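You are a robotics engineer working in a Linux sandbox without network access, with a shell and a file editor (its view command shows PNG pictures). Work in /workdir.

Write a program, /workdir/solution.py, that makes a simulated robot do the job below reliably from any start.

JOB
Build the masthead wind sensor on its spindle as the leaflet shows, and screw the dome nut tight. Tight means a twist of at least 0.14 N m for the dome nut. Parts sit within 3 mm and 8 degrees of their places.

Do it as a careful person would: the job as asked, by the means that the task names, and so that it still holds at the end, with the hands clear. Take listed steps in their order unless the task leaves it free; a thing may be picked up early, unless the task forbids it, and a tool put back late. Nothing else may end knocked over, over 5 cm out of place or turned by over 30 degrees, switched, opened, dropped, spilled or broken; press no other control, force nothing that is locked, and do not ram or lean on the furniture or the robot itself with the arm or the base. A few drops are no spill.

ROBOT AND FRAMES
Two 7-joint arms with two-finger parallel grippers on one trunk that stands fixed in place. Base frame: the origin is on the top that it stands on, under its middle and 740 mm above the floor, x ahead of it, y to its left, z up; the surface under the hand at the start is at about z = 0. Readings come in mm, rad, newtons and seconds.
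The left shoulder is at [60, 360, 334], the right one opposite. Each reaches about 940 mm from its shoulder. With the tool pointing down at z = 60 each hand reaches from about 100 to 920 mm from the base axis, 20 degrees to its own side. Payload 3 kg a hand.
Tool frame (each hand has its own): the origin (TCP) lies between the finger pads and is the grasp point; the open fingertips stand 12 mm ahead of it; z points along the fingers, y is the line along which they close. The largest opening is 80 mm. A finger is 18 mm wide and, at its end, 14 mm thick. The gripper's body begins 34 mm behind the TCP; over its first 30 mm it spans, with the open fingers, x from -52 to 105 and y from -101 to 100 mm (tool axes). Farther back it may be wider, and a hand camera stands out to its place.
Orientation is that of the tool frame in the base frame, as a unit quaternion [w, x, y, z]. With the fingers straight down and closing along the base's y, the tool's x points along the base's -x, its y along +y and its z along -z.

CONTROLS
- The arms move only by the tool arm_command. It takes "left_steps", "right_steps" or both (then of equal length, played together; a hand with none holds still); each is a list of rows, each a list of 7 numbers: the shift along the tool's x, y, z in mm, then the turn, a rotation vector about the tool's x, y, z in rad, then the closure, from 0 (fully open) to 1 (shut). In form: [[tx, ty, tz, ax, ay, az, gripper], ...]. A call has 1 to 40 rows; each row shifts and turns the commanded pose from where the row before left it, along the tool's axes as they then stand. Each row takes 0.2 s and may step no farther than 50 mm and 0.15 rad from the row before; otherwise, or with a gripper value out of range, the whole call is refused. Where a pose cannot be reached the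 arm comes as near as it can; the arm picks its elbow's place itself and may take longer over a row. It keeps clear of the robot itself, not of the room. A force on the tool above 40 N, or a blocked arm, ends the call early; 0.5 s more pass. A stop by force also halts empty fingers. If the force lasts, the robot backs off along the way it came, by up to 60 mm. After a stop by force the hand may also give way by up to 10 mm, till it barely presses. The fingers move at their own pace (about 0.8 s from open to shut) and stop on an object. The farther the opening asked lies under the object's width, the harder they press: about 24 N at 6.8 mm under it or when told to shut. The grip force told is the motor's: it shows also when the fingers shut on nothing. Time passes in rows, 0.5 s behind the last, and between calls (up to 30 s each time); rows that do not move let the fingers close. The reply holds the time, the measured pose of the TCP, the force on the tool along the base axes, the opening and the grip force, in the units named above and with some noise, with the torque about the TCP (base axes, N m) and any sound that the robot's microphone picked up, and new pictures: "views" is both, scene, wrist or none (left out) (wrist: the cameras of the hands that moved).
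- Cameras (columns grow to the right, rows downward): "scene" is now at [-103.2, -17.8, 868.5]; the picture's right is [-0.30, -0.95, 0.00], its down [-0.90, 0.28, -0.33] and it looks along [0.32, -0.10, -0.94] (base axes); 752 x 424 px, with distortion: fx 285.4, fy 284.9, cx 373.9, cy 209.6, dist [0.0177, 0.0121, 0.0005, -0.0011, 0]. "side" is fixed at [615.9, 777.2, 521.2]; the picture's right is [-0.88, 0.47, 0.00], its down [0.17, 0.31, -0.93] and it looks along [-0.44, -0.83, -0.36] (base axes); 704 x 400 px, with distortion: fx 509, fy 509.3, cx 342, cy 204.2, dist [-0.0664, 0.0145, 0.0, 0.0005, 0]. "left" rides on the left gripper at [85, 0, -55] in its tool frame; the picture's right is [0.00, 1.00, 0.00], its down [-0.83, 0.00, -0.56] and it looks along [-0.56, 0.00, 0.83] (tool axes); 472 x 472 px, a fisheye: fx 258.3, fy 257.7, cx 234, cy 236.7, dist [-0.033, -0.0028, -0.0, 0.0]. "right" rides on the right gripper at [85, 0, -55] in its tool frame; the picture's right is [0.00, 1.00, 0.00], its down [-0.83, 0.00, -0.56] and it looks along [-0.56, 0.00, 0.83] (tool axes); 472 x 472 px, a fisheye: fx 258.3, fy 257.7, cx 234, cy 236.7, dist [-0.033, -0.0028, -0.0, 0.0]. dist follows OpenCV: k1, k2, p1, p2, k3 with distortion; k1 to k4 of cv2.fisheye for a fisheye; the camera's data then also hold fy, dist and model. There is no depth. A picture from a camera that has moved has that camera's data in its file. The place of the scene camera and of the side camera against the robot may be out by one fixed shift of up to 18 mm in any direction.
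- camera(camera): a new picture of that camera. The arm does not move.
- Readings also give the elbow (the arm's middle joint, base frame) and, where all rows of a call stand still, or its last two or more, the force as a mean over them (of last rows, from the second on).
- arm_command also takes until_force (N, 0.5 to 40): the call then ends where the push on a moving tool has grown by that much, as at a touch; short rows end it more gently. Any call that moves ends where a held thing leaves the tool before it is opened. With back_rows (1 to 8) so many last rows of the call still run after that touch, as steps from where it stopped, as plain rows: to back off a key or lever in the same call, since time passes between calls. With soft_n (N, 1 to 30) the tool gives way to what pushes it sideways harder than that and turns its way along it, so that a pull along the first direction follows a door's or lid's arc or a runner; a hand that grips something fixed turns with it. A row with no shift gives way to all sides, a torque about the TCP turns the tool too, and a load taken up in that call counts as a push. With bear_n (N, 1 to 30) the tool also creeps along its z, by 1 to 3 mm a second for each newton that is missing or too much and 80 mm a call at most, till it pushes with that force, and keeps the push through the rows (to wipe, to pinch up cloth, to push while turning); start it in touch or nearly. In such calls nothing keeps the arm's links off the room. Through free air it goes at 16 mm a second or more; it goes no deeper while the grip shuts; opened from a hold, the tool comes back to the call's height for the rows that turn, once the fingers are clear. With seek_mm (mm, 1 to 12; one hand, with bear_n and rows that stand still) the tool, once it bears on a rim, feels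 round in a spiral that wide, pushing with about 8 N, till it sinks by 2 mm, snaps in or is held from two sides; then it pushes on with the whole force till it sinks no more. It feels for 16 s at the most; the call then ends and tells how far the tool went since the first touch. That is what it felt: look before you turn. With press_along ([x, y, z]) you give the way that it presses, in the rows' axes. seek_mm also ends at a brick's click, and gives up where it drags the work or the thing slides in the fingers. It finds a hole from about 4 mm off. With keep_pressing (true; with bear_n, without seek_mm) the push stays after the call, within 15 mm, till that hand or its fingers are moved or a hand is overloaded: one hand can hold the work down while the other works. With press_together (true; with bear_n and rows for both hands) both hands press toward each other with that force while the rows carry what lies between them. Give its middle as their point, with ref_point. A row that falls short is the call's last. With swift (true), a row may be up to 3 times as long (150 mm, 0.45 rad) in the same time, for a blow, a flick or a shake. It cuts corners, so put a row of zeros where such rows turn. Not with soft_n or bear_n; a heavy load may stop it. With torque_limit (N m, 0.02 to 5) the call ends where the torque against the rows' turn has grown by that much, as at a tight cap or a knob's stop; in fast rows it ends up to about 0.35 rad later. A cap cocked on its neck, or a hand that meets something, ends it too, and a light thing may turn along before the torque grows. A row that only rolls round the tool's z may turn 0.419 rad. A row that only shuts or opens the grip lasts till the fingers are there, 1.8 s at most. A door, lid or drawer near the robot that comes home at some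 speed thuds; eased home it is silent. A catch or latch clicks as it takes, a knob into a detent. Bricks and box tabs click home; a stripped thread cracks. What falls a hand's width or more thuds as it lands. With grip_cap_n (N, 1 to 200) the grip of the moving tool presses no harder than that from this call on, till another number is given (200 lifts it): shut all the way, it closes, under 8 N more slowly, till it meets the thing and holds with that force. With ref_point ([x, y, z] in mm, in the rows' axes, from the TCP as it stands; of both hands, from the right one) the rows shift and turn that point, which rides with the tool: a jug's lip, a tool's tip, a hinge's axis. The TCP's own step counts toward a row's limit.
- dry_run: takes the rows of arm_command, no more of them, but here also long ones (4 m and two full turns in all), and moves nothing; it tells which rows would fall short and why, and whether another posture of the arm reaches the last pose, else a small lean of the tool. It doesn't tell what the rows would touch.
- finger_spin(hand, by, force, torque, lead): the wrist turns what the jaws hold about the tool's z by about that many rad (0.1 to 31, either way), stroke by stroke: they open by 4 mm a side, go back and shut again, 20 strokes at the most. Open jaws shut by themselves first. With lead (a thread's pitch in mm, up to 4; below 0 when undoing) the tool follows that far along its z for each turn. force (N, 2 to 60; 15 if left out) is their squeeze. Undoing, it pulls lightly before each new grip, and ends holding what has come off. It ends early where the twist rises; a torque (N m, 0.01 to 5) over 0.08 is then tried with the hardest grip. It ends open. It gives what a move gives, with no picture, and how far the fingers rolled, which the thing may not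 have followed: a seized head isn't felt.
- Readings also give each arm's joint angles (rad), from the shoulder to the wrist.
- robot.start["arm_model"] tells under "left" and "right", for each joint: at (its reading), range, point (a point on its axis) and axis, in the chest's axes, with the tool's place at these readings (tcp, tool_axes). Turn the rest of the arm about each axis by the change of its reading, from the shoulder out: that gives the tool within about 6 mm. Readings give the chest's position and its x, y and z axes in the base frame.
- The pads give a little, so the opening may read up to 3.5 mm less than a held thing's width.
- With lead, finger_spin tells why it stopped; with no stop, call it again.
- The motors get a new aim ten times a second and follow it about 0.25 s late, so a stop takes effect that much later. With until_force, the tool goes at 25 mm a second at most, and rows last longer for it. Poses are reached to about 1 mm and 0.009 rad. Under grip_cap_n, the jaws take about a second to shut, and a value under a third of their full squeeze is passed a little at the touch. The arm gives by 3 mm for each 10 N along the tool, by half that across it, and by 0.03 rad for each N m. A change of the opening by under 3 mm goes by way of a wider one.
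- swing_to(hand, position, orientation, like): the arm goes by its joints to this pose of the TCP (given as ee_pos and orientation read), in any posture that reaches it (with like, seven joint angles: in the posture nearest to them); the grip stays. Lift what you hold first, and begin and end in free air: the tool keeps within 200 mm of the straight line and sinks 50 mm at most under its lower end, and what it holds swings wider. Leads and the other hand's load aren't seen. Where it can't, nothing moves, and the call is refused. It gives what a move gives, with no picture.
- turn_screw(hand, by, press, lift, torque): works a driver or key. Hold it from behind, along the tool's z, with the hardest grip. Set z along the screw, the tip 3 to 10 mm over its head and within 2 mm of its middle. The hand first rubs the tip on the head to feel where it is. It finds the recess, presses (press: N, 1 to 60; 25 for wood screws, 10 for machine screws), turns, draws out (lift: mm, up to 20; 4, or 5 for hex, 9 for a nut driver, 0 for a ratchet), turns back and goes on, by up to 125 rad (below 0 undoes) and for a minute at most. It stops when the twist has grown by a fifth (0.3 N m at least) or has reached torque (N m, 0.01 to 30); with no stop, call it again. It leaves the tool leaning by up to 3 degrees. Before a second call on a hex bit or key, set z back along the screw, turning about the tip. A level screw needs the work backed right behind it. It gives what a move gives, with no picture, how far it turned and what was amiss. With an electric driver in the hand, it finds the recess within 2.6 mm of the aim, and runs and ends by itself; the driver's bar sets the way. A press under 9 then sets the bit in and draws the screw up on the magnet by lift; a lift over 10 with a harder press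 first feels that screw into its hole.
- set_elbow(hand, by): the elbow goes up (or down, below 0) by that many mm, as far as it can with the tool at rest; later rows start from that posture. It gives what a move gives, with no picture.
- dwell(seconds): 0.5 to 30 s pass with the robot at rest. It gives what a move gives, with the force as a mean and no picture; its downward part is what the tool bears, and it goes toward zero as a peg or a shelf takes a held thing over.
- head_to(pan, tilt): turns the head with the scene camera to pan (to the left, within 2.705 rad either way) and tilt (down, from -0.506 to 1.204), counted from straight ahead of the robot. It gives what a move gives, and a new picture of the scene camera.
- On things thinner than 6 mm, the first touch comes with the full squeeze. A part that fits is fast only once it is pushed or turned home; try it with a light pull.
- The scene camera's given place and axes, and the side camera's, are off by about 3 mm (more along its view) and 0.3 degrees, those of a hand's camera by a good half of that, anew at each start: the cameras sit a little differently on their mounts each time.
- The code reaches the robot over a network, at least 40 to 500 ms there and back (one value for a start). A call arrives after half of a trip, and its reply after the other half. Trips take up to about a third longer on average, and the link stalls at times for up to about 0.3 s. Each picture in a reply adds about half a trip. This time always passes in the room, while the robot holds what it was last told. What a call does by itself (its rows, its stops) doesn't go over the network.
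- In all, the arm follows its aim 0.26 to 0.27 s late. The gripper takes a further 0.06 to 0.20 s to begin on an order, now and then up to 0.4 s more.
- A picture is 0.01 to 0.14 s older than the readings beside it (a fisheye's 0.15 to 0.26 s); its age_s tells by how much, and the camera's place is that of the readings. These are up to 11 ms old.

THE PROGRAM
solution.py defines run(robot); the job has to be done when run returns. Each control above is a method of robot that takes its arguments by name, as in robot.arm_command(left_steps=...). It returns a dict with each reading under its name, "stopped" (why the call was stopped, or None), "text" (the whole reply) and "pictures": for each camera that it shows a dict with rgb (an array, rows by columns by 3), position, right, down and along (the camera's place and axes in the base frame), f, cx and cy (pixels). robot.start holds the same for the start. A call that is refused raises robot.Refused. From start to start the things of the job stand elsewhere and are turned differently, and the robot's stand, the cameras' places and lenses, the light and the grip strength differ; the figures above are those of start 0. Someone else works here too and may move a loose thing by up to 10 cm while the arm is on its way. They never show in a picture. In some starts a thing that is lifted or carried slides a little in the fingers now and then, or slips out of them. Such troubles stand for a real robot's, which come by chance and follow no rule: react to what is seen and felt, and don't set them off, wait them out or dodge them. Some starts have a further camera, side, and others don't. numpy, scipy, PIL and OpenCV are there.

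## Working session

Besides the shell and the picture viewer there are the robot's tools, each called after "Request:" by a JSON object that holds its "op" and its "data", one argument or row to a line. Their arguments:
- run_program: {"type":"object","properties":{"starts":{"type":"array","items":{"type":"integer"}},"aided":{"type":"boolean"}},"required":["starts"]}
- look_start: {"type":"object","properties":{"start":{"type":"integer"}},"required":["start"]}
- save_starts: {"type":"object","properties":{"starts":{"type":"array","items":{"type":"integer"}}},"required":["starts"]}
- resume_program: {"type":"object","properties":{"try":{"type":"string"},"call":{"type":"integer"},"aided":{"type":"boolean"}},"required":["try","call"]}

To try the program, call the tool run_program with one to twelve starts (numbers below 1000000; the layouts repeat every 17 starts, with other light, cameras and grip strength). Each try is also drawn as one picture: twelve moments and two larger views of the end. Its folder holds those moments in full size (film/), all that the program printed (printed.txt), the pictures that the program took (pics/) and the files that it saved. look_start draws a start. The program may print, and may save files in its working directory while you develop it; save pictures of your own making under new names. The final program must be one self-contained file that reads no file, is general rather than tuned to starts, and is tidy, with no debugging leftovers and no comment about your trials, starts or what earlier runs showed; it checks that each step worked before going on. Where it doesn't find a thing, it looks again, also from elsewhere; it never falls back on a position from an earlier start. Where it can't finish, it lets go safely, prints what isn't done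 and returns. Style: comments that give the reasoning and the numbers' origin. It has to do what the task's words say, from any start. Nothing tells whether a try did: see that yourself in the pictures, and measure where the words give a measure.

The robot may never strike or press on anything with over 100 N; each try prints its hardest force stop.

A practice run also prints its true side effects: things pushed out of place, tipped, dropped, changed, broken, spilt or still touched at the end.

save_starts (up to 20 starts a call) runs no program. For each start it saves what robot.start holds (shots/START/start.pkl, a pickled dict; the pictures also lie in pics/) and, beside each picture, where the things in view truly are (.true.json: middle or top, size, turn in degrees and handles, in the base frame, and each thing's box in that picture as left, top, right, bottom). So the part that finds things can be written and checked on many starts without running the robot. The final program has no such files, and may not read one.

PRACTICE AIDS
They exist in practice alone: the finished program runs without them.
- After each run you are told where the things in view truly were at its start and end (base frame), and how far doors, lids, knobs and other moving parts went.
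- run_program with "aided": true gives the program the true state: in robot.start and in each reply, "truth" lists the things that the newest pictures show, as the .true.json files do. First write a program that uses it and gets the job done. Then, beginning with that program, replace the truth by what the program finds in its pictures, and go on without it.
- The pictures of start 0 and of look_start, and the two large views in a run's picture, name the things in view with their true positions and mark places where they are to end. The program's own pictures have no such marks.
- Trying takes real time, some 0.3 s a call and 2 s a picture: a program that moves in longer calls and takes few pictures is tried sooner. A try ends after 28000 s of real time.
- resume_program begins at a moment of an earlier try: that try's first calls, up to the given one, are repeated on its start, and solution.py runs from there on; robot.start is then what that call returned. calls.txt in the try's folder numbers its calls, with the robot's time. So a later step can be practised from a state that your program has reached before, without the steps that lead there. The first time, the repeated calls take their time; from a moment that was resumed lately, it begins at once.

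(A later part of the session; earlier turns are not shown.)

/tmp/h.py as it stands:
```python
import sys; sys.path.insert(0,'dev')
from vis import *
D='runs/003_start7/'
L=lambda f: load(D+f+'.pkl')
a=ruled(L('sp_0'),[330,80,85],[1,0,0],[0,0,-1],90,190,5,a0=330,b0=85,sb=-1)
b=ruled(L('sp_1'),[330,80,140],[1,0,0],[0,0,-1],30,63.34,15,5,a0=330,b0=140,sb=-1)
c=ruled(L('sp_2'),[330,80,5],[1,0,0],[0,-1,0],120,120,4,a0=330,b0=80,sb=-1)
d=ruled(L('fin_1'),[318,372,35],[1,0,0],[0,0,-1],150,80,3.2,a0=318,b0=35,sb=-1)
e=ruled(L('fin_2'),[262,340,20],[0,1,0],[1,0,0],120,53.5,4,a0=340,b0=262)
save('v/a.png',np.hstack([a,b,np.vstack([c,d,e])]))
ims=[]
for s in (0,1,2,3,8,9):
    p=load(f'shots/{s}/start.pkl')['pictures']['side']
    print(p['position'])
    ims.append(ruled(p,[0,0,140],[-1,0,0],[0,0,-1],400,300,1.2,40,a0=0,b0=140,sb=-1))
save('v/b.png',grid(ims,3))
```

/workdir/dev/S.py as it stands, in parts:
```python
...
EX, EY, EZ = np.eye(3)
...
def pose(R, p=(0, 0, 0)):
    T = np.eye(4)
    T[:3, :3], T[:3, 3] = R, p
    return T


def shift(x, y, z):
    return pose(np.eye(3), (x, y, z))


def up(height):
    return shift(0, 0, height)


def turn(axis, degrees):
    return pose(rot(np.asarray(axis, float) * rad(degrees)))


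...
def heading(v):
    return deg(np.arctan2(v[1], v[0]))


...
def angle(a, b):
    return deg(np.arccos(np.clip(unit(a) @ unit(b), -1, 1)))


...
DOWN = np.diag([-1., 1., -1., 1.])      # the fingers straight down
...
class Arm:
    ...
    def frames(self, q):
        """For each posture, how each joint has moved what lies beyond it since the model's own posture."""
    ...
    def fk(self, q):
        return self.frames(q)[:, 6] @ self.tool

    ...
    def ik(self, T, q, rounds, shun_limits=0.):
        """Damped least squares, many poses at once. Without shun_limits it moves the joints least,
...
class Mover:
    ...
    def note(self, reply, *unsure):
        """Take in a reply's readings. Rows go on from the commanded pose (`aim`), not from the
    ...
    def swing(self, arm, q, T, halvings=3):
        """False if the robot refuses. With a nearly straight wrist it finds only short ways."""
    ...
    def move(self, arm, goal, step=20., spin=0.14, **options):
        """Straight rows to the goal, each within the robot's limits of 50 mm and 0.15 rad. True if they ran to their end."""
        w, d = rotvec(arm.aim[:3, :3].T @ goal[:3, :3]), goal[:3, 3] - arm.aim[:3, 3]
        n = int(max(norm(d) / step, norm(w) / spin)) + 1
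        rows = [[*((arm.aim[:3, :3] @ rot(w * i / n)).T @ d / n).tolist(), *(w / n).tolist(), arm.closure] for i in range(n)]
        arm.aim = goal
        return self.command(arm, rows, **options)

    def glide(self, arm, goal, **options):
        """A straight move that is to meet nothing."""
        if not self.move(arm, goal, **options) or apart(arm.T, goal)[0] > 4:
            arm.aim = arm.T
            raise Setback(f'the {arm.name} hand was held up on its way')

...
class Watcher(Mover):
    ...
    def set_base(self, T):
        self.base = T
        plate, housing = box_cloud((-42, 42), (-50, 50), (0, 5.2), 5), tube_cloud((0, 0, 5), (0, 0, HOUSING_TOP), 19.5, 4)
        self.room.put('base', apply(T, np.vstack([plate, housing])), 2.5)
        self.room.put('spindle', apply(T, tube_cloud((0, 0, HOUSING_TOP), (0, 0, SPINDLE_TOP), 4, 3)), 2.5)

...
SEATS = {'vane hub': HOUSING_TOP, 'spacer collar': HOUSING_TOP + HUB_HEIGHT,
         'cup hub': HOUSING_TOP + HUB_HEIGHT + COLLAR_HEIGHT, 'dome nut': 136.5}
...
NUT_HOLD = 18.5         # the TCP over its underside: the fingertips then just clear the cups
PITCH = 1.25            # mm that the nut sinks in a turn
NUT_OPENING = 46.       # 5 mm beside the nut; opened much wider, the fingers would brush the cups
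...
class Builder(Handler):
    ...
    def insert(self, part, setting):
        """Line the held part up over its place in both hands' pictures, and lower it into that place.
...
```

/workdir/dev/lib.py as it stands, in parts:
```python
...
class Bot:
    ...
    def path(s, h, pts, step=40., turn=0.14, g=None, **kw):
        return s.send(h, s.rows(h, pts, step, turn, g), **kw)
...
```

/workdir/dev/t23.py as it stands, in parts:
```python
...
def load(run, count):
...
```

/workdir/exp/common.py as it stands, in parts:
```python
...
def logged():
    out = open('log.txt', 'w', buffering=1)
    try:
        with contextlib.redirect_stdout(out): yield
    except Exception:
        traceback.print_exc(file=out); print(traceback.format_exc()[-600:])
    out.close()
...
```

```bash
cd /workdir && cat src/d_arm.py; cat exp/common.py; cat exp/x22.py; cat build.py
```

```text
# ---------------------------------------------------------------------------------------------
# The arms: kinematics, what they must keep clear of, and ways from pose to pose
# ---------------------------------------------------------------------------------------------
# Balls round a gripper (tool frame x, y, z, radius), for its distance from the other arm.
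HAND_BALLS = np.array([(0, y, -72, 46) for y in (-75, -25, 25, 75)] + [(0, y, -12, 30) for y in (-45, 0, 45)]
                      + [(90, 0, -68, 26), (45, 0, -85, 20), (-36, 0, -62, 30), (0, 70, -125, 30), (0, -70, -125, 30)], float)
# Elbow-up postures to start the search from; the left arm is the right one's mirror image.
SEEDS = np.array([[*upper, roll, 1.2, spin] for roll, spin in ((0, -0.8), (1.3, -2.3), (-1.3, 0.8)) for upper in (
    (0.5, 0.2, 0.2, 2.3), (1.3, 0.6, -0.8, 2.3), (-0.3, 0.6, 1.0, 2.3), (-0.6, -0.8, 1.5, 2.5), (1.8, -0.8, -1.5, 2.5))])

REST = np.array([-0.65, -0.25, 0., 2.3, 0., 1.1, 0.])       # turned out over its own end of the bench
CRUISE = 32.        # mm: in free air a hand stays over the tallest part, wherever that may have been moved to


class Arm:
    def __init__(self, name, model, chest):
        self.name, self.side = name, 1 if name == 'left' else -1
        self.at, (self.lo, self.hi) = np.array(model['at']), np.array(model['range']).T
        self.point, self.axis = apply(chest, model['point']), unit(np.array(model['axis']) @ chest[:3, :3].T)
        self.tool = chest @ pose(np.array(model['tool_axes']).T, model['tcp'])
        self.skew = np.cross(np.eye(3), self.axis[:, None])
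        # Balls round the links (joint, middle, radius). The forearm's last stretch is cranked inward.
        P, A, tcp, z = self.point, self.axis, self.tool[:3, 3], self.tool[:3, 2]
        up, fore, crank = unit(P[2] - P[1]), A[4] * np.sign(A[4] @ (P[4] - P[3])), -self.side * A[5]
        balls = [(0, P[1] + 60 * A[1], 72), (0, P[1] - 60 * A[1], 72), (1, P[1] + 110 * up, 66), (1, P[1] + 200 * up, 66),
                 (2, P[1] + 265 * up, 66), (2, P[3] + 55 * A[3], 62), (2, P[3] - 55 * A[3], 62), (3, P[4] - 325 * fore, 66),
                 (4, P[4] - 260 * fore, 62), (4, P[4] - 200 * fore + 15 * crank, 62), (4, P[4] - 140 * fore + 65 * crank, 48),
                 (4, P[4] - 70 * fore + 85 * crank, 45), (4, P[4] + 75 * crank, 60), (5, P[4], 60),
                 (5, tcp - 207 * z, 52), (5, tcp - 250 * z, 54), (6, tcp - 160 * z, 48)]
        self.link_balls = len(balls)
        balls += [(6, apply(self.tool, b[:3]), b[3]) for b in HAND_BALLS]
        self.ball_joint, self.ball_middle, self.radius = [np.array(c) for c in zip(*balls)]
        self.closure = 0.
        self.seat = np.zeros(6)                             # how its camera's seat differs from the nominal one
        self.part, self.held, self.width = None, None, 0.   # what it holds, that thing's pose in the tool, its width
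        self.exit = None                                    # the pose to back out to from a tight place
        self.claim = None                                   # postures that the other arm must leave room for
        self.shunned = []                                   # postures that the robot refused to swing to
        self.unreached = []                                 # postures that no way was found to, in the present step
        self.trail = []                                     # the last postures that it has come by

    def frames(self, q):
        """For each posture, how each joint has moved what lies beyond it since the model's own posture."""
        d = (np.atleast_2d(q) - self.at)[..., None, None]
        R = np.eye(3) + np.sin(d) * self.skew + (1 - np.cos(d)) * (self.skew @ self.skew)
        F = np.zeros(R.shape[:2] + (4, 4))
        F[..., :3, :3], F[..., :3, 3], F[..., 3, 3] = R, self.point - (R @ self.point[..., None])[..., 0], 1
        for j in range(1, 7):
            F[:, j] = F[:, j - 1] @ F[:, j]
        return F

    def fk(self, q):
        return self.frames(q)[:, 6] @ self.tool

    def balls(self, q):
        F = self.frames(q)[:, self.ball_joint]
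        return (F[..., :3, :3] @ self.ball_middle[..., None])[..., 0] + F[..., :3, 3]

    def gap_to(self, middles, radius, parked=False):
        """The least distance of each set of balls from this arm, as it stands or is about to move."""
        return np.min([(norm(middles[:, :, None] - own, axis=-1) - radius[:, None] - self.radius).min((1, 2))
                       for own in self.balls(REST if parked else self.q if self.claim is None else self.claim)], 0)

    def gap_beside(self, path, other_q):
        """Like gap_to along a path, for hands that are meant to meet: they count only at its end."""
        gaps = norm(self.balls(path)[:, :, None] - self.other.balls(other_q), axis=-1) - self.radius[:, None] - self.other.radius
        gaps[:-1, self.link_balls - 1:, self.link_balls - 1:] = np.inf
        return min(gaps.min() - 5, gaps[-1].min() - 20)

    def slack(self, q):
        return np.minimum(q - self.lo, self.hi - q).min(-1)

    def ik(self, T, q, rounds, shun_limits=0.):
        """Damped least squares, many poses at once. Without shun_limits it moves the joints least,
        as the robot does in rows. 300 mm weigh as much as 1 rad."""
        q, T = np.array(np.atleast_2d(q), float), T.reshape(-1, 4, 4)
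        for it in range(rounds + 1):
            F = self.frames(q)
            now = F[:, 6] @ self.tool
            e = np.c_[(T[:, :3, 3] - now[:, :3, 3]) / 300, rotvec(T[:, :3, :3] @ now[:, :3, :3].transpose(0, 2, 1))]
            miss = norm(e, axis=1)
            if it == rounds or (miss.max() < 1e-4 and not shun_limits):
                return q, miss
            axis = (F[..., :3, :3] @ self.axis[..., None])[..., 0]
            point = (F[..., :3, :3] @ self.point[..., None])[..., 0] + F[..., :3, 3]
            J = np.concatenate([np.cross(axis, now[:, None, :3, 3] - point) / 300, axis], 2)
            e *= np.minimum(1, 0.5 / (miss + 1e-9))[:, None]
            push = shun_limits * (it < rounds - 4) * (np.exp((self.lo - q) / 0.25) - np.exp((q - self.hi) / 0.25))
            free = np.ones_like(q)
            for _ in range(2):          # a second time without the joints that press on their stops
                Jf = J * free[..., None]
                Jt = Jf.transpose(0, 2, 1)
                dq = free * push + (Jf @ np.linalg.solve(Jt @ Jf + 1e-3 * np.eye(6), e[..., None] - Jt @ push[..., None]))[..., 0]
                free = free * ~(((q >= self.hi) & (dq > 0)) | ((q <= self.lo) & (dq < 0)))
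                if free.all():
                    break
            q = np.clip(q + dq * np.minimum(1, 0.5 / (np.abs(dq).max(1) + 1e-9))[:, None], self.lo, self.hi)

    def follow(self, q, poses):
        """The postures that straight rows through these poses lead to; None if they can't be followed."""
        out, T = [q], self.fk(q)[0]
        for goal in poses:
            w, d = rotvec(T[:3, :3].T @ goal[:3, :3]), goal[:3, 3] - T[:3, 3]
            n = int(max(norm(d) / 12, norm(w) / 0.07)) + 1
            for a in np.arange(1, n + 1) / n:
                (q,), miss = self.ik(pose(T[:3, :3] @ rot(w * a), T[:3, 3] + a * d), out[-1], 4)
                if miss[0] > 3e-3 or self.slack(q) < 0.04 or np.abs(q - out[-1]).max() > 0.35:
                    return None
                out.append(q)
            T = goal
        return np.array(out)


class Room:
    """Named clouds of points, each with the margin that is to be kept from it."""

    def __init__(self):
        self.things, self.merged = {}, {}

    def put(self, name, points, margin):
        self.things[name], self.merged = (np.asarray(points, float), margin), {}

    def forget(self, name):
        self.things.pop(name, None)
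        self.merged = {}

    def cloud(self, skip=()):
        if skip not in self.merged:
            use = [thing for name, thing in self.things.items() if name not in skip]
            points = np.vstack([p for p, _ in use])
            self.merged[skip] = points, np.concatenate([np.full(len(p), float(m)) for p, m in use]), cKDTree(points)
        return self.merged[skip]

    def hand_gap(self, T, opening, skip=(), far=12., floor=0.):
        """How far a gripper at each of these poses is from breaking a margin (mm, at most `far`)."""
        (points, margins, _), (mid, half), T = self.cloud(skip), hand_boxes(opening), T.reshape(-1, 4, 4)
        corners = (mid[:, None] + half[:, None] * CORNERS).reshape(-1, 3)
        height = T[:, 2, :3] @ corners.T + T[:, 2, 3:] - floor
        # The fingertips are meant to come close to the bench; the rest keeps 3 mm off.
        gap = np.where(corners[:, 2] > -10, 8 * height - 4, height - 3).min(1, initial=far)
        centre = T[:, :3, 3] - 70 * T[:, :3, 2]
        for first in range(0, len(T), 100):
            c = centre[first:first + 100]
            i, j = np.nonzero((c * c).sum(1)[:, None] + (points * points).sum(1) - 2 * c @ points.T < (135 + far + margins) ** 2)
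            i += first
            local = np.einsum('nk,nkj->nj', points[j] - T[i, :3, 3], T[i, :3, :3]).astype(np.float32)
            least = np.full(len(i), 1e3, np.float32)
            for m, h in zip(mid.astype(np.float32), half.astype(np.float32)):
                x, y, z = (np.abs(local - m) - h).T
                outside = np.sqrt(np.maximum(x, 0) ** 2 + np.maximum(y, 0) ** 2 + np.maximum(z, 0) ** 2)
                least = np.minimum(least, outside + np.minimum(np.maximum(np.maximum(x, y), z), 0))
            np.minimum.at(gap, i, least - margins[j])
        return gap

    def ball_gap(self, middles, radius, skip=()):
        _, margins, tree = self.cloud(skip)
        d, j = tree.query(middles.reshape(-1, 3), distance_upper_bound=140)
        d = (d - np.append(margins, 0)[j]).reshape(middles.shape[:-1])
        return (np.minimum(d, middles[..., 2]) - radius).min(-1)


class Setback(Exception):
    """A step didn't go as planned; the caller looks again and tries anew."""


class Mover:
    def __init__(self, robot):
        self.robot, self.room, self.random = robot, Room(), np.random.default_rng(0)
        chest = pose(np.array(robot.start['chest axes']).T, robot.start['chest position'])
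        self.arms = self.left, self.right = [Arm(n, robot.start['arm_model'][n], chest) for n in ('left', 'right')]
        self.left.other, self.right.other = self.right, self.left
        self.note(robot.start, *self.arms)
        # The robot's own fixed parts: the camera stand between the arms, its head, the arms' feet.
        # The robot itself lets no hand come nearer to a foot than about 24 mm.
        stand = [tube_cloud((0, 0, 0), (0, 0, 66), 49, 8), tube_cloud((0, 0, 66), (0, 0, 90), 34, 10),
                 box_cloud((-118, 72), (-26, 26), (90, 107), 7), tube_cloud((-5, 0, 107), (-140, 0, 800), 20, 14)]
        self.room.put('stand', np.vstack(stand), 3.5)
        self.room.put('head', tube_cloud((-90, 0, 780), (-90, 0, 1000), 130, 40), 20)
        for name, y in (('left foot', 360), ('right foot', -360)):
            foot = [tube_cloud((60, y, 0), (60, y, 140), 76, 14), tube_cloud((60, y, 140), (60, y, 230), 58, 16),
                    box_cloud((-95, 60), (y - 96, y + 96), (0, 60), 20)]
            self.room.put(name, np.vstack(foot), 24)

    def note(self, reply, *unsure):
        """Take in a reply's readings. Rows go on from the commanded pose (`aim`), not from the
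        measured one (`T`); where the robot chose its own end, the measured pose stands in for it."""
        if 'limit' in (reply.get('stopped') or ''):
            print('Warning:', reply['stopped'])
        for arm in self.arms:
            if arm.name + '_ee_pos' in reply:
                w, x, y, z = reply[arm.name + '_orientation']
                arm.T = pose(Rotation.from_quat([x, y, z, w]).as_matrix(), reply[arm.name + '_ee_pos'])
                arm.q, arm.opening = np.array(reply[arm.name + '_joint angles']), reply[arm.name + '_opening']
                arm.torque = np.array(reply[arm.name + '_torque'])
                arm.force = np.array(reply[arm.name + '_force'])  #D
                if arm in unsure:
                    arm.aim = arm.T
        return reply

    def pictures(self, *arms):
        """A picture is up to 0.26 s old, so the arms rest first; their readings then place the cameras."""
        self.note(self.robot.dwell(seconds=0.5))
        grippers = [(a.T, a.opening) for a in self.arms]
        links = [ball for a in self.arms for ball in zip(a.balls(a.q)[0, :a.link_balls], a.radius)]
        return [View(self.robot.camera(camera=a.name)['pictures'][a.name], a.T @ CAMERA, a.seat, grippers, links) for a in arms]

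    # -- clearance ----------------------------------------------------------------------------
    def arm_gap(self, arm, q, parked=False):
        """The least distance of the links from the room, the arm's own shoulder and the other arm
        (as it stands, or as it would stand if parked)."""
        C, r, n = arm.balls(q), arm.radius, arm.link_balls
        gaps = [self.room.ball_gap(C[:, 2:8], r[2:8] + 6, (arm.name + ' foot',)), self.room.ball_gap(C[:, 8:n], r[8:n] + 3),
                (norm(C[:, 12:, None] - C[:, None, :4], axis=-1) - r[12:, None] - r[:4]).min((1, 2)) - 10,
                # Nothing is known of the room beyond the bench, so the arm stays over it.
                (np.minimum(np.minimum(C[..., 0] + 330, 800 - C[..., 0]), 860 - np.abs(C[..., 1])) - r).min(1),
                arm.other.gap_to(C, r, parked) - 15]
        return np.min(gaps + [100 * norm(np.atleast_2d(q) - bad, axis=1) - 25 for bad in arm.shunned], 0)

    def gap(self, arm, q):
        """The least distance of the links, the hand and its load from anything, in free air."""
        T = arm.fk(q)
        gap = np.minimum(self.arm_gap(arm, q), self.room.hand_gap(T, arm.opening, floor=CRUISE))
        if arm.part:
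            load = apply(arm.held, arm.part.shape.cloud[::2]) @ T[:, :3, :3].transpose(0, 2, 1) + T[:, None, :3, 3]
            gap = np.min([gap, self.room.ball_gap(load, 3.), load[..., 2].min(1) - CRUISE,
                          arm.other.gap_to(load[:, ::4], np.zeros(1))], 0)
        return gap

    def postures(self, arm, T, parked=False):
        """For each pose the best posture and its cost (infinite where there is none): near the
        present one, off the joints' stops, well clear of things, the elbow high and the wrist bent.
        Where no way led to a posture, its likes within 2 rad are put off too, so that a new plan differs."""
        _, first, again = np.unique(np.round(T.reshape(-1, 16), 2) + 0., axis=0, return_index=True, return_inverse=True)
        # Few poses get more seeds: in a tight spot, the elbow's place decides.
        T, more = T.reshape(-1, 4, 4)[first], np.tile(SEEDS, (min(4, 30 // len(first)), 1))
        seeds = np.vstack([arm.q, SEEDS, np.clip(more + self.random.normal(0, 0.5, more.shape), arm.lo, arm.hi)])
        q, miss = arm.ik(np.repeat(T, len(seeds), 0), np.tile(seeds, (len(T), 1)), 28, 0.4)
        slack, cost = arm.slack(q), np.full(len(q), np.inf)
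        ok = np.flatnonzero((miss < 2e-3) & (slack > 0.08) & (q[:, 3] > 0.7))      # not stretched straight
        if len(ok):
            gap, elbow = self.arm_gap(arm, q[ok], parked), arm.balls(q[ok])[:, 5:7, 2].mean(1)
            drawbacks = (0.25 * np.abs(q[ok] - arm.q).max(1) + 4 * np.maximum(0, 0.4 - slack[ok]) + np.maximum(0, 30 - gap) / 30
                         + np.maximum(0, 560 - elbow) / 250 + np.clip(0.4 - q[ok, 5], 0, 0.6)
                         + sum(1.5 * np.maximum(0, 2 - norm(q[ok] - bad, axis=1)) for bad in arm.unreached))
            cost[ok] = np.where(gap > 3, drawbacks, np.inf)
        best = (cost.reshape(len(T), -1).argmin(1) + len(seeds) * np.arange(len(T)))[again.ravel()]
        return q[best], cost[best]

    # -- ways through free air ----------------------------------------------------------------
    def clear_along(self, arm, q, ends):
        """A way keeps 10 mm beyond all margins, save near an end that is tighter than that itself."""
        for part in (q[2::5], q):       # a quick look first
            if len(part):
                p = arm.fk(part)[:, :3, 3]
                need = np.min([np.minimum(10, gap - 1 + 0.1 * norm(p - end, axis=1)) for end, gap in ends], 0)
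                if (self.gap(arm, part) < need).any():
                    return False
        return True

    def route(self, arm, goal):
        """The shortest chain of straight joint moves to the goal, checked lazily. Ways over the two
        ends and back along the arm's trail are tried first, then ever more random postures near those."""
        ends = [(arm.fk(q)[0, :3, 3], self.gap(arm, q)[0]) for q in (arm.q, goal)]
        nodes, known = [arm.q, goal], {}
        for attempt in range(5):
            if attempt == 1:
                nodes += arm.trail
                for q in (arm.q, goal):
                    T = arm.fk(q)[0]
                    away = np.array([G for d in (60, 140, 240, 340) for G in (shift(0, 0, d) @ T, T @ shift(0, 0, -d))])
                    found, miss = arm.ik(away, np.tile(q, (len(away), 1)), 15, 0.2)
                    nodes += list(found[(miss < 1e-2) & (arm.slack(found) > 0.08)])
            elif attempt > 1:
                a, b = np.array(nodes)[self.random.integers(len(nodes), size=(2, 60 * attempt))]
                q = a + (b - a) * self.random.random((len(a), 1)) + self.random.normal(0, 0.12 * attempt, a.shape)
                q = np.clip(q, arm.lo + 0.15, arm.hi - 0.15)
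                nodes += list(q[(self.gap(arm, q) > 10) & (arm.fk(q)[:, 2, 2] < 0.3)][:12 * attempt])
            Q = np.array(nodes)
            P = arm.fk(Q)[:, :3, 3]
            cost = norm(Q[:, None] - Q, axis=2) + norm(P[:, None] - P, axis=2) / 150 + 0.3
            for _ in range(40 * attempt + 1):
                heap, done = [(0., [0])], set()
                while heap and heap[0][1][-1] != 1:
                    c, path = heapq.heappop(heap)
                    if path[-1] not in done:
                        done.add(path[-1])
                        for j in set(range(len(Q))) - done:
                            if known.get(frozenset((path[-1], j)), True):
                                heapq.heappush(heap, (c + cost[path[-1], j], path + [j]))
                if not heap:
                    break
                path = heap[0][1]
                for i, j in zip(path, path[1:]):
                    if frozenset((i, j)) not in known:
                        steps = np.linspace(Q[i], Q[j], int(np.abs(Q[j] - Q[i]).max() / 0.035) + 2)
                        known[frozenset((i, j))] = self.clear_along(arm, steps, ends)
                    if not known[frozenset((i, j))]:
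                        break
                else:
                    return Q[path]
        return None

    def swing(self, arm, q, T, halvings=3):
        """False if the robot refuses. With a nearly straight wrist it finds only short ways."""
        x, y, z, w = Rotation.from_matrix(T[:3, :3]).as_quat()
        try:
            reply = self.robot.swing_to(hand=arm.name, position=T[:3, 3].tolist(), orientation=[w, x, y, z], like=q.tolist())
        except self.robot.Refused:
            print('REFUSED', arm.name, halvings, arm.q, q, arm.other.q)  #D
            if not halvings:
                arm.shunned.append(q)
                return False
            half = (arm.q + q) / 2
            return self.swing(arm, half, arm.fk(half)[0], halvings - 1) and self.swing(arm, q, T, halvings - 1)
        arm.aim = T
        self.note(reply, *(self.arms if reply['stopped'] else ()))
        self.feel(arm, reply['stopped'])
        if reply['stopped']:
            raise Setback(reply['stopped'])
        return True

    def travel(self, arm, q, T):
        """Go to pose T in posture q; False if no way is found. Swings are kept short (1.2 rad), so
        that the robot's own way is the one that was checked. A hand in a tight place never swings."""
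        for _ in range(3):
            path = self.route(arm, q) if arm.exit is None and self.arm_gap(arm, q)[0] > 0 else None
            if path is None:
                break
            arm.trail = [*arm.trail, *path[:-1]][-6:]
            stops = [s for a, b in zip(path, path[1:]) for s in np.linspace(a, b, int(np.abs(b - a).max() / 1.2) + 2)[1:]]
            if all(self.swing(arm, s, arm.fk(s)[0]) for s in stops[:-1]) and self.swing(arm, q, T):
                return True
        return False

    def go_to_best(self, arm, poses, costs):
        """Travel to the best of these poses that can be reached; False if there is none."""
        order = np.argsort(costs, kind='stable')
        for first in range(0, min(len(order), 400), 20):
            batch = order[first:first + 20]
            q, cost = self.postures(arm, poses[batch])
            if any(np.isfinite(cost[i]) and self.travel(arm, q[i], poses[batch[i]]) for i in np.argsort(cost + costs[batch])[:4]):
                return True
        return False

    def park(self, arm):
        """If the other arm bars the way, that one goes first."""
        for mover in (arm, arm.other, arm):
            if (np.abs(mover.q - REST).max() < 0.3 or self.travel(mover, REST, mover.fk(REST)[0])) and mover is arm:
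                return
        raise Setback(f'no way to park the {arm.name} arm')

    # -- rows ---------------------------------------------------------------------------------
    def feel(self, arm, stopped=None):
        """The pads give by up to 3.5 mm. Jaws that have closed farther have lost their hold; once
        they are given time to shut, they tell whether the part is gone or only sits askew."""
        if arm.part and (arm.opening < arm.width - 4.5 or 'left the tool' in (stopped or '')):
            self.note(self.robot.arm_command(**{arm.name + '_steps': [[0.] * 6 + [1.]] * 5}, views='none'))
            part, arm.width = arm.part, arm.opening
            print('slip', part.name, arm.opening, stopped)  #D
            if arm.opening < 1:
                arm.part, part.T, part.sure = None, arm.T @ arm.held, False
            raise Setback(f'the {part.name} slipped in the fingers')

    def command(self, arm, rows, **options):
        """Send the rows, 40 to a call. True if they ran to their end."""
        for first in range(0, len(rows), 40):
            reply = self.robot.arm_command(**{arm.name + '_steps': rows[first:first + 40]}, views='none', **options)
            self.note(reply, *([arm] if reply['stopped'] else []))
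            self.feel(arm, reply['stopped'])
            if reply['stopped']:
                return False
        return True

    def move(self, arm, goal, step=20., spin=0.14, **options):
        """Straight rows to the goal, each within the robot's limits of 50 mm and 0.15 rad. True if they ran to their end."""
        w, d = rotvec(arm.aim[:3, :3].T @ goal[:3, :3]), goal[:3, 3] - arm.aim[:3, 3]
        n = int(max(norm(d) / step, norm(w) / spin)) + 1
        rows = [[*((arm.aim[:3, :3] @ rot(w * i / n)).T @ d / n).tolist(), *(w / n).tolist(), arm.closure] for i in range(n)]
        arm.aim = goal
        return self.command(arm, rows, **options)

    def glide(self, arm, goal, **options):
        """A straight move that is to meet nothing."""
        if not self.move(arm, goal, **options) or apart(arm.T, goal)[0] > 4:
            arm.aim = arm.T
            raise Setback(f'the {arm.name} hand was held up on its way')

    def grip(self, arm, opening):
        closure = float(np.clip(1 - opening / 80, 0, 1))
        if closure != arm.closure:
            arm.closure = closure
            self.command(arm, [[0.] * 6 + [closure]])
import contextlib, traceback, json
def resume(robot, path):
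    return restore(Builder, robot, '/workdir/runs/' + path)
@contextlib.contextmanager
def logged():
    out = open('log.txt', 'w', buffering=1)
    try:
        with contextlib.redirect_stdout(out): yield
    except Exception:
        traceback.print_exc(file=out); print(traceback.format_exc()[-600:])
    out.close()
def peek(job, arm, point, az, el, d=(130, 160, 200), skip=('spindle',)):
    job.vantage(arm, point, lambda a, e, dd, r: (abs(wrap(a - az)) + 2 * abs(e - el) + dd / 3) / 20, d, skip)
    return job.pictures(arm)[0]
def rebuild(robot, layout, base_xy, mounted):
    job = Builder(Spy(robot)); truth = job.robot.camera(camera='scene')['truth']
    base, fix, things = pickle.load(open('/workdir/dev/fix.pkl', 'rb'))[layout]
    job.set_base(shift(*base_xy, 0)); job.room.put('leaflet', *things['leaflet']); job.fixtures = [(LEAFLET, fix[0])]
    job.set_racks([(RACKS[1], job.base @ shift(-20, -270, 0)), (RACKS[0], job.base @ shift(-60, 260, 0))])
    print([(t['name'], t['centre']) for t in truth])
    cups = sorted((t for t in truth if t['name'] == 'cup arm'), key=lambda t: -t['centre'][2])
    for name in KIT:
        p = job.parts[name]; t = cups.pop(0) if p.kind == 'cup arm' else next(t for t in truth if t['name'] == name)
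        if name in KIT[:mounted]:
            job.record(p, job.seat_of(p.kind, t['yaw']) if p.kind in ROUND else min(job.free_sockets(p), key=lambda T: abs(wrap(heading(T[:3, 0]) - t['yaw']))))
        else: job.set_part(p, truth_pose(t))
        p.sure = name != KIT[mounted]
    for a in job.arms: a.closure = float(np.clip(1 - a.opening / 80, 0, 1))
    job.calibrate(); job.reserve()
    return job
def run(robot):
    with logged():
        job = rebuild(robot, *CASE); checkpoint(job, 'rebuilt'); part = job.loose_parts()[0]
        part.sure = True; job.set_part(part, None)
        try: print('result', job.assemble(), job.twist)
        finally: flush('last')
        job.persist(job.withdraw); print([(t['name'], t['centre']) for t in job.robot.camera(camera='scene')['truth']])
CASE = (12, (270, 30), 7)
#!/usr/bin/env python3
"""build.py final -> solution.py from src only; build.py exp/x.py -> src + harness + experiment; also writes dev/S.py"""
import sys, glob
src = '\n'.join(open(f).read().rstrip('\n') + '\n\n' for f in sorted(glob.glob('/workdir/src/*.py'))).rstrip('\n') + '\n'
dev = src + '\n' + open('/workdir/dev/h.py').read()
open('/workdir/dev/S.py', 'w').write(dev)
if len(sys.argv) > 1:
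    open('/workdir/solution.py', 'w').write(''.join(l for l in src.splitlines(True) if not l.rstrip().endswith('#D')) if sys.argv[1] == 'final' else dev + '\n' + ''.join(open(f).read() for f in sys.argv[1:]))
```

```bash
cd /workdir && cat > exp/x23.py <<'EOF'
def run(robot):
    with logged():
        job = Builder(robot); job.set_base(shift(270, 30, 0)); arm = job.right; arm.closure = 1.
        print('start', np.round(arm.T[:3, 3], 1), 'tilt', angle(arm.T[:3, 2], -EZ), 'q', arm.q, 'slack', np.round(np.minimum(arm.q - arm.lo, arm.hi - arm.q), 2), arm.opening, arm.force)
        print([(t['name'], t['centre']) for t in robot.camera(camera='right')['truth'] if t['name'] == 'dome nut'])
        for i in range(N):
            reply = job.note(robot.finger_spin(hand=arm.name, by=6.3, force=15, torque=0.2, lead=PITCH), arm)
            print(i, reply['text'][:900].replace('\n', ' | '))
            print('  pos', np.round(arm.T[:3, 3], 1), 'tilt', round(angle(arm.T[:3, 2], -EZ), 1), 'q', arm.q, arm.opening, arm.force, reply.get('fingers rolled'))
            print('  ', [(t['name'], t['centre'], t['yaw']) for t in robot.camera(camera='right')['truth'] if t['name'] in ('dome nut', 'cup hub')])
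            arm.closure = 1 - max(arm.opening, NUT_OPENING) / 80
            height = max(arm.T[2, 3], SEATS['dome nut'] + NUT_HOLD + 1)
            square = shift(*job.base[:2, 3], height) @ turn(EZ, heading(-arm.T[:3, 0])) @ DOWN
            job.glide(arm, square)
            print('  sq ', np.round(arm.T[:3, 3], 1), 'q', arm.q, arm.opening, arm.force)
N = 4
EOF
python3 build.py exp/common.py exp/x23.py
```

```text
(no output)
```

Request:
{"op": "resume_program", "data": {
  "try": "063_start131",
  "call": 392,
  "aided": true
}}

```text
start 131: the program ran to its end; ended at 895 s after 13 calls; force stops 0; side effects: none; picture: runs/064_start131/film.png
truly, at the start (base frame, mm): vane hub middle [155.0, 46.0, 15.0], turned -151.0 degrees; spacer collar middle [321.0, -107.0, 8.0], turned 32.0 degrees; cup hub middle [192.0, -217.0, 15.0], turned 115.0 degrees; tail fin middle [268.0, 322.0, 34.0], turned 0.0 degrees; nose weight middle [378.0, 77.0, 7.0], turned -4.0 degrees; cup arm middle [234.0, -46.0, 7.0], turned -154.0 degrees; cup arm middle [139.0, -69.0, 7.0], turned -76.0 degrees; cup arm middle [441.0, -139.0, 7.0], turned 86.0 degrees; dome nut middle [98.0, 124.0, 11.0], turned -7.0 degrees; leaflet middle [596.0, -44.0, 133.0], turned -97.0 degrees
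truly, at the end (base frame, mm): vane hub middle [270.0, 30.0, 77.0], turned 83.0 degrees; spacer collar middle [270.0, 30.0, 99.0], turned 113.0 degrees; cup hub middle [270.0, 30.0, 122.0], turned 56.0 degrees; tail fin middle [278.0, 102.0, 88.0], turned 83.0 degrees; nose weight middle [266.0, -8.0, 80.0], turned -97.0 degrees; cup arm middle [298.0, 63.0, 130.0], turned 56.0 degrees; cup arm middle [284.0, -11.0, 130.0], turned -64.0 degrees; cup arm middle [227.0, 39.0, 130.0], turned 176.0 degrees; dome nut middle [270.0, 30.0, 147.0], turned -47.0 degrees; leaflet middle [596.0, -44.0, 133.0], turned -97.0 degrees
```

```bash
cd /workdir && cp dev/keep/final_v5.py solution.py; cat runs/064_start131/log.txt | cut -c1-1100; cat runs/064_start131/calls.txt | tail -22
```

```text
start [271.9  28.3 160.6] tilt 0.5728439174637016 q [ 0.03 -0.01  1.04  2.59  0.    0.55  0.1 ] slack [2.83 1.72 1.82 0.44 2.86 1.12 1.97] 53.8 [-1.  -0.3 -0.4]
[('dome nut', [270.0, 30.0, 151.0])]
0 clock: 808.9 | left_ee_pos: [431.2, 642.1, 348.9] | left_orientation: [-0.004, -0.32, 0.947, -0.003] | left_force: [0.3, 0.2, 0.2] | left_mean force: [-0.05, -0.02, -0.09] | left_torque: [-0.02, -0.02, 0.0] | left_opening: 44.5 | left_grip_force: 0.1 | left_joint angles: [-0.668, -0.251, 0.017, 2.302, 0.009, 1.1, -0.005] | left_elbow: [63.4, 360.3, 662.0] | right_ee_pos: [269.7, 29.7, 159.4] | right_orientation: [0.008, -0.456, 0.89, 0.0] | right_force: [0.2, 0.2, -0.7] | right_mean force: [-0.21, 0.12, -0.03] | right_torque: [-0.04, 0.0, -0.02] | right_opening: 53.4 | right_grip_force: 0.1 | right_joint angles: [0.25, -0.005, 0.831, 2.597, -0.01, 0.534, 0.143] | right_elbow: [96.6, -286.6, 649.2] | chest position: [0.0, 0.1, 333.8] | chest axes: [[1.0, 0.0, 0.0], [0.0, 1.0, 0.0], [0.0, 0.0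, 1.0]] | fingers rolled: 6.301 | strokes: 4
  pos [269.7  29.7 159.4] tilt 0.9 q [ 0.25 -0.01  0.83  2.6  -0.01  0.53  0.14] 53.4 [ 0.2  0.2 -0.7] 6.301
   [('cup hub', [270.0, 30.0, 122.0], 56.0), ('dome nut', [270.0, 30.0, 150.0], -48.0)]
  sq  [270.   30.8 159.7] q [ 0.25  0.01  0.83  2.58 -0.    0.56  0.13] 53.4 [ 0.4 -0.1  0.2]
1 clock: 840.6 | left_ee_pos: [431.2, 642.0, 348.9] | left_orientation: [-0.004, -0.32, 0.947, -0.003] | left_force: [0.1, 0.3, 0.0] | left_mean force: [0.0, -0.05, -0.13] | left_torque: [0.0, 0.02, 0.0] | left_opening: 44.5 | left_grip_force: 0.0 | left_joint angles: [-0.668, -0.251, 0.017, 2.302, 0.009, 1.1, -0.005] | left_elbow: [63.4, 360.3, 662.0] | right_ee_pos: [269.9, 30.0, 158.1] | right_orientation: [0.0, -0.446, 0.895, 0.005] | right_force: [-0.4, -0.4, 0.6] | right_mean force: [-0.11, 0.04, -0.14] | right_torque: [-0.01, -0.01, -0.01] | right_opening: 53.5 | right_grip_force: 0.0 | right_joint angles: [0.37, 0.005, 0.705, 2.59, 0.01, 0.543, 0.141] | right_elbow: [104.2, -287.1, 648.4] | chest position: [0.0, 0.1, 333.8] | chest axes: [[1.0, 0.0, 0.0], [0.0, 1.0, 0.0], [0.0, 0.0, 1.0]] | fingers rolled: 6.301 | strokes: 4
  pos [269.9  30.  158.1] tilt 0.6 q [0.37 0.01 0.7  2.59 0.01 0.54 0.14] 53.5 [-0.4 -0.4  0.6] 6.301
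   [('cup hub', [270.0, 30.0, 122.0], 56.0), ('dome nut', [270.0, 30.0, 148.0], -49.0)]
  sq  [270.   30.2 158.1] q [ 0.37  0.01  0.7   2.58 -0.    0.55  0.15] 53.5 [-0.7  0.1 -0.5]
2 clock: 880.3 | left_ee_pos: [431.2, 642.0, 348.9] | left_orientation: [-0.004, -0.32, 0.947, -0.003] | left_force: [0.1, 0.0, 0.2] | left_mean force: [-0.16, 0.03, 0.17] | left_torque: [0.01, -0.02, -0.02] | left_opening: 44.5 | left_grip_force: 0.1 | left_joint angles: [-0.668, -0.251, 0.017, 2.302, 0.009, 1.1, -0.005] | left_elbow: [63.4, 360.3, 662.0] | right_ee_pos: [270.3, 29.6, 155.7] | right_orientation: [0.003, 0.845, -0.534, 0.002] | right_force: [-0.4, -0.2, -0.7] | right_mean force: [-0.02, 0.19, 0.18] | right_torque: [0.01, -0.02, 0.0] | right_opening: 54.0 | right_grip_force: 0.1 | right_joint angles: [0.426, 0.016, 0.648, 2.583, -0.026, 0.552, -0.918] | right_elbow: [102.3, -284.6, 649.2] | chest position: [0.0, 0.1, 333.8] | chest axes: [[1.0, 0.0, 0.0], [0.0, 1.0, 0.0], [0.0, 0.0, 1.0]] | fingers rolled: 5.55 | strokes: 5 | stopped: the twist at the wrist rose to the torque asked for
  pos [270.3  29.6 155.7] tilt 0.4 q [ 0.43  0.02  0.65  2.58 -0.03  0.55 -0.92] 54.0 [-0.4 -0.2 -0.7] 5.55
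   [('cup hub', [270.0, 30.0, 122.0], 56.0), ('dome nut', [270.0, 30.0, 147.0], -47.0)]
  sq  [270.2  29.4 155.6] q [ 0.43  0.01  0.65  2.59 -0.02  0.54 -0.93] 54.0 [-0.4  0.2  0.4]
3 clock: 894.3 | left_ee_pos: [431.2, 642.0, 348.9] | left_orientation: [-0.004, -0.32, 0.947, -0.003] | left_force: [0.3, 0.2, -0.2] | left_mean force: [-0.04, 0.07, -0.01] | left_torque: [-0.02, 0.06, 0.02] | left_opening: 44.5 | left_grip_force: 0.1 | left_joint angles: [-0.668, -0.251, 0.017, 2.302, 0.009, 1.1, -0.005] | left_elbow: [63.4, 360.3, 662.0] | right_ee_pos: [270.3, 29.4, 155.6] | right_orientation: [0.0, 0.835, -0.55, 0.0] | right_force: [-0.5, -0.5, 0.5] | right_mean force: [-0.05, -0.3, 0.18] | right_torque: [0.01, 0.0, 0.0] | right_opening: 53.1 | right_grip_force: 0.1 | right_joint angles: [0.429, 0.012, 0.646, 2.59, -0.016, 0.541, -0.89] | right_elbow: [102.8, -285.9, 649.4] | chest position: [0.0, 0.1, 333.8] | chest axes: [[1.0, 0.0, 0.0], [0.0, 1.0, 0.0], [0.0, 0.0, 1.0]] | fingers rolled: 0.017 | strokes: 2 | stopped: the twist at the wrist rose to the torque asked for
  pos [270.3  29.4 155.6] tilt 0.0 q [ 0.43  0.01  0.65  2.59 -0.02  0.54 -0.89] 53.1 [-0.5 -0.5  0.5] 0.017
   [('cup hub', [270.0, 30.0, 122.0], 56.0), ('dome nut', [270.0, 30.0, 147.0], -47.0)]
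  sq  [270.6  30.5 155.6] q [ 0.43  0.02  0.65  2.59 -0.02  0.54 -0.89] 53.1 [-0.4  0.1  0.5]
384 680.6 s arm_command
385 683.0 s arm_command
386 685.9 s swing_to
387 714.8 s finger_spin
388 716.1 s arm_command
389 745.5 s finger_spin
390 746.3 s arm_command
391 776.8 s finger_spin
392 777.6 s arm_command
393 777.6 s camera
394 808.9 s finger_spin
395 809.0 s camera
396 809.8 s arm_command
397 840.6 s finger_spin
398 840.7 s camera
399 841.5 s arm_command
400 880.3 s finger_spin
401 880.4 s camera
402 881.2 s arm_command
403 894.3 s finger_spin
404 894.4 s camera
405 895.2 s arm_command
```

```bash
cd /workdir && md5sum solution.py
cat > dev/t40.py <<'EOF'
import sys, pickle, glob; sys.path.insert(0, '/workdir/dev')
from S import *
st = pickle.load(open(sorted(glob.glob('/workdir/shots/*/start.pkl'))[0], 'rb'))
chest = pose(np.array(st['chest axes']).T, st['chest position'])
arm = Arm('right', st['arm_model']['right'], chest)
def sv(arm, q):
    F = arm.frames(q); now = F[:, 6] @ arm.tool
    axis = (F[..., :3, :3] @ arm.axis[..., None])[..., 0]
    point = (F[..., :3, :3] @ arm.point[..., None])[..., 0] + F[..., :3, 3]
    J = np.concatenate([np.cross(axis, now[:, None, :3, 3] - point) / 300, axis], 2)
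    return np.linalg.svd(J, compute_uv=False)[:, -1]
if __name__ == '__main__':
    q0 = np.array([0.03, -0.01, 1.04, 2.59, 0., 0.55, 0.1]); T = arm.fk(q0)[0]
    print(arm.lo, arm.hi)
    for d in np.arange(-2.6, 1.7, 0.15):
        q, miss = arm.ik(T, q0 + np.array([-d, 0, d, 0, 0, 0, 0]), 30)
        print(round(d, 2), np.round(q[0], 2), round(miss[0], 5), np.round(sv(arm, q), 3))
EOF
python3 dev/t40.py; for f in runs/049*/log.txt runs/050*/log.txt; do echo $f; head -c 2500 $f; done
```

```text
d1f4c888300af6a0d9ea53fdfcecc827  solution.py
[-2.86 -1.73 -2.86  0.1  -2.86 -0.58 -3.65] [2.86 1.73 2.86 3.04 2.86 3.12 2.08]
-2.6 [ 2.54 -0.05 -1.49  2.59 -0.12  0.55  0.18] 3e-05 [0.05]
-2.45 [ 2.47 -0.03 -1.41  2.59 -0.07  0.55  0.15] 4e-05 [0.06]
-2.3 [ 2.32 -0.02 -1.26  2.59 -0.05  0.55  0.13] 3e-05 [0.11]
-2.15 [ 2.18 -0.01 -1.11  2.59 -0.04  0.55  0.13] 1e-05 [0.16]
-2.0 [ 2.03 -0.01 -0.96  2.59 -0.03  0.55  0.12] 0.0 [0.2]
-1.85 [ 1.88 -0.01 -0.81  2.59 -0.03  0.55  0.12] 0.0 [0.24]
-1.7 [ 1.73 -0.01 -0.66  2.59 -0.02  0.55  0.12] 0.0 [0.28]
-1.55 [ 1.58 -0.01 -0.51  2.59 -0.02  0.55  0.12] 0.0 [0.31]
-1.4 [ 1.43 -0.01 -0.36  2.59 -0.02  0.55  0.11] 0.0001 [0.34]
-1.25 [ 1.28 -0.01 -0.21  2.59 -0.02  0.55  0.11] 9e-05 [0.35]
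-1.1 [ 1.13 -0.01 -0.06  2.59 -0.02  0.55  0.11] 9e-05 [0.36]
-0.95 [ 0.98 -0.01  0.09  2.59 -0.02  0.55  0.11] 8e-05 [0.36]
-0.8 [ 0.83 -0.01  0.24  2.59 -0.01  0.55  0.11] 7e-05 [0.35]
-0.65 [ 0.68 -0.01  0.39  2.59 -0.01  0.55  0.11] 7e-05 [0.33]
-0.5 [ 0.53 -0.01  0.54  2.59 -0.01  0.55  0.11] 6e-05 [0.31]
-0.35 [ 0.38 -0.01  0.69  2.59 -0.01  0.55  0.11] 5e-05 [0.27]
-0.2 [ 0.23 -0.01  0.84  2.59 -0.01  0.55  0.1 ] 3e-05 [0.24]
-0.05 [ 0.08 -0.01  0.99  2.59 -0.    0.55  0.1 ] 1e-05 [0.19]
0.1 [-0.07 -0.01  1.14  2.59  0.    0.55  0.1 ] 4e-05 [0.15]
0.25 [-0.22 -0.02  1.29  2.59  0.02  0.55  0.09] 2e-05 [0.1]
0.4 [-0.36 -0.04  1.43  2.59  0.05  0.55  0.06] 6e-05 [0.06]
0.55 [-0.6   0.05  1.65  2.59 -0.12  0.55  0.18] 9e-05 [0.05]
0.7 [-0.67  0.03  1.73  2.59 -0.07  0.55  0.15] 5e-05 [0.06]
0.85 [-0.82  0.02  1.88  2.59 -0.05  0.55  0.13] 4e-05 [0.11]
1.0 [-0.97  0.01  2.04  2.59 -0.04  0.55  0.13] 1e-05 [0.16]
1.15 [-1.12  0.01  2.19  2.59 -0.03  0.55  0.12] 0.0 [0.2]
1.3 [-1.27  0.01  2.34  2.59 -0.03  0.55  0.12] 0.0 [0.25]
1.45 [-1.42  0.01  2.49  2.59 -0.02  0.55  0.12] 0.0 [0.28]
1.6 [-1.57  0.01  2.64  2.59 -0.02  0.55  0.12] 0.0 [0.31]
runs/049*/log.txt
runs/050*/log.txthead: cannot open 'runs/049*/log.txt' for reading: No such file or directory
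head: cannot open 'runs/050*/log.txt' for reading: No such file or directory
```

```bash
cd /workdir && cat > exp/x24.py <<'EOF'
def sv(arm, q):
    F = arm.frames(q); now = F[:, 6] @ arm.tool
    axis = (F[..., :3, :3] @ arm.axis[..., None])[..., 0]
    point = (F[..., :3, :3] @ arm.point[..., None])[..., 0] + F[..., :3, 3]
    J = np.concatenate([np.cross(axis, now[:, None, :3, 3] - point) / 300, axis], 2)
    return np.linalg.svd(J, compute_uv=False)[:, -1]
def run(robot):
    with logged():
        job = Builder(robot); job.set_base(shift(270, 30, 0)); arm = job.right; arm.closure = 1 - arm.opening / 80
        for q3 in (1.5, 1.57, 1.45, 0.3, 1.5):
            T = shift(270, 30, 160.5) @ turn(EZ, heading(-arm.T[:3, 0])) @ DOWN
            job.move(arm, up(30) @ T)
            d = q3 - arm.q[2]
            q, miss = arm.ik(up(30) @ T, arm.q + np.array([-d, 0, d, 0, 0, 0, 0]), 30)
            job.swing(arm, q[0], up(30) @ T)
            job.move(arm, T, step=6, until_force=8)
            print('posture', q3, 'q', arm.q, 'sv', sv(arm, arm.q), 'pos', np.round(arm.T[:3, 3], 1))
            for by in (3.1, -3.1):
                reply = job.note(robot.finger_spin(hand=arm.name, by=by, force=15, torque=0.2, lead=PITCH * np.sign(by)), arm)
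                print('  spin', by, 'clock', reply['clock'], 'pos', np.round(arm.T[:3, 3], 1), 'tilt', round(angle(arm.T[:3, 2], -EZ), 1), 'q', arm.q, 'sv', sv(arm, arm.q), arm.opening, arm.force, reply.get('fingers rolled'), reply['stopped'])
                arm.closure = 1 - max(arm.opening, NUT_OPENING) / 80
                job.move(arm, shift(270, 30, max(arm.T[2, 3], 156)) @ turn(EZ, heading(-arm.T[:3, 0])) @ DOWN)
EOF
python3 build.py exp/common.py exp/x24.py
```

```text
(no output)
```

Request:
{"op": "resume_program", "data": {
  "try": "063_start131",
  "call": 392,
  "aided": true
}}

```text
start 131: the program ran to its end; ended at 918 s after 35 calls; force stops 0; side effects: none; picture: runs/065_start131/film.png
truly, at the start (base frame, mm): vane hub middle [155.0, 46.0, 15.0], turned -151.0 degrees; spacer collar middle [321.0, -107.0, 8.0], turned 32.0 degrees; cup hub middle [192.0, -217.0, 15.0], turned 115.0 degrees; tail fin middle [268.0, 322.0, 34.0], turned 0.0 degrees; nose weight middle [378.0, 77.0, 7.0], turned -4.0 degrees; cup arm middle [234.0, -46.0, 7.0], turned -154.0 degrees; cup arm middle [139.0, -69.0, 7.0], turned -76.0 degrees; cup arm middle [441.0, -139.0, 7.0], turned 86.0 degrees; dome nut middle [98.0, 124.0, 11.0], turned -7.0 degrees; leaflet middle [596.0, -44.0, 133.0], turned -97.0 degrees
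truly, at the end (base frame, mm): vane hub middle [270.0, 30.0, 77.0], turned 83.0 degrees; spacer collar middle [270.0, 30.0, 99.0], turned 113.0 degrees; cup hub middle [270.0, 30.0, 122.0], turned 56.0 degrees; tail fin middle [278.0, 102.0, 88.0], turned 83.0 degrees; nose weight middle [266.0, -8.0, 80.0], turned -97.0 degrees; cup arm middle [298.0, 63.0, 130.0], turned 56.0 degrees; cup arm middle [284.0, -11.0, 130.0], turned -64.0 degrees; cup arm middle [227.0, 39.0, 130.0], turned 176.0 degrees; dome nut middle [270.0, 30.0, 151.0], turned -30.0 degrees; leaflet middle [596.0, -44.0, 133.0], turned -97.0 degrees
```

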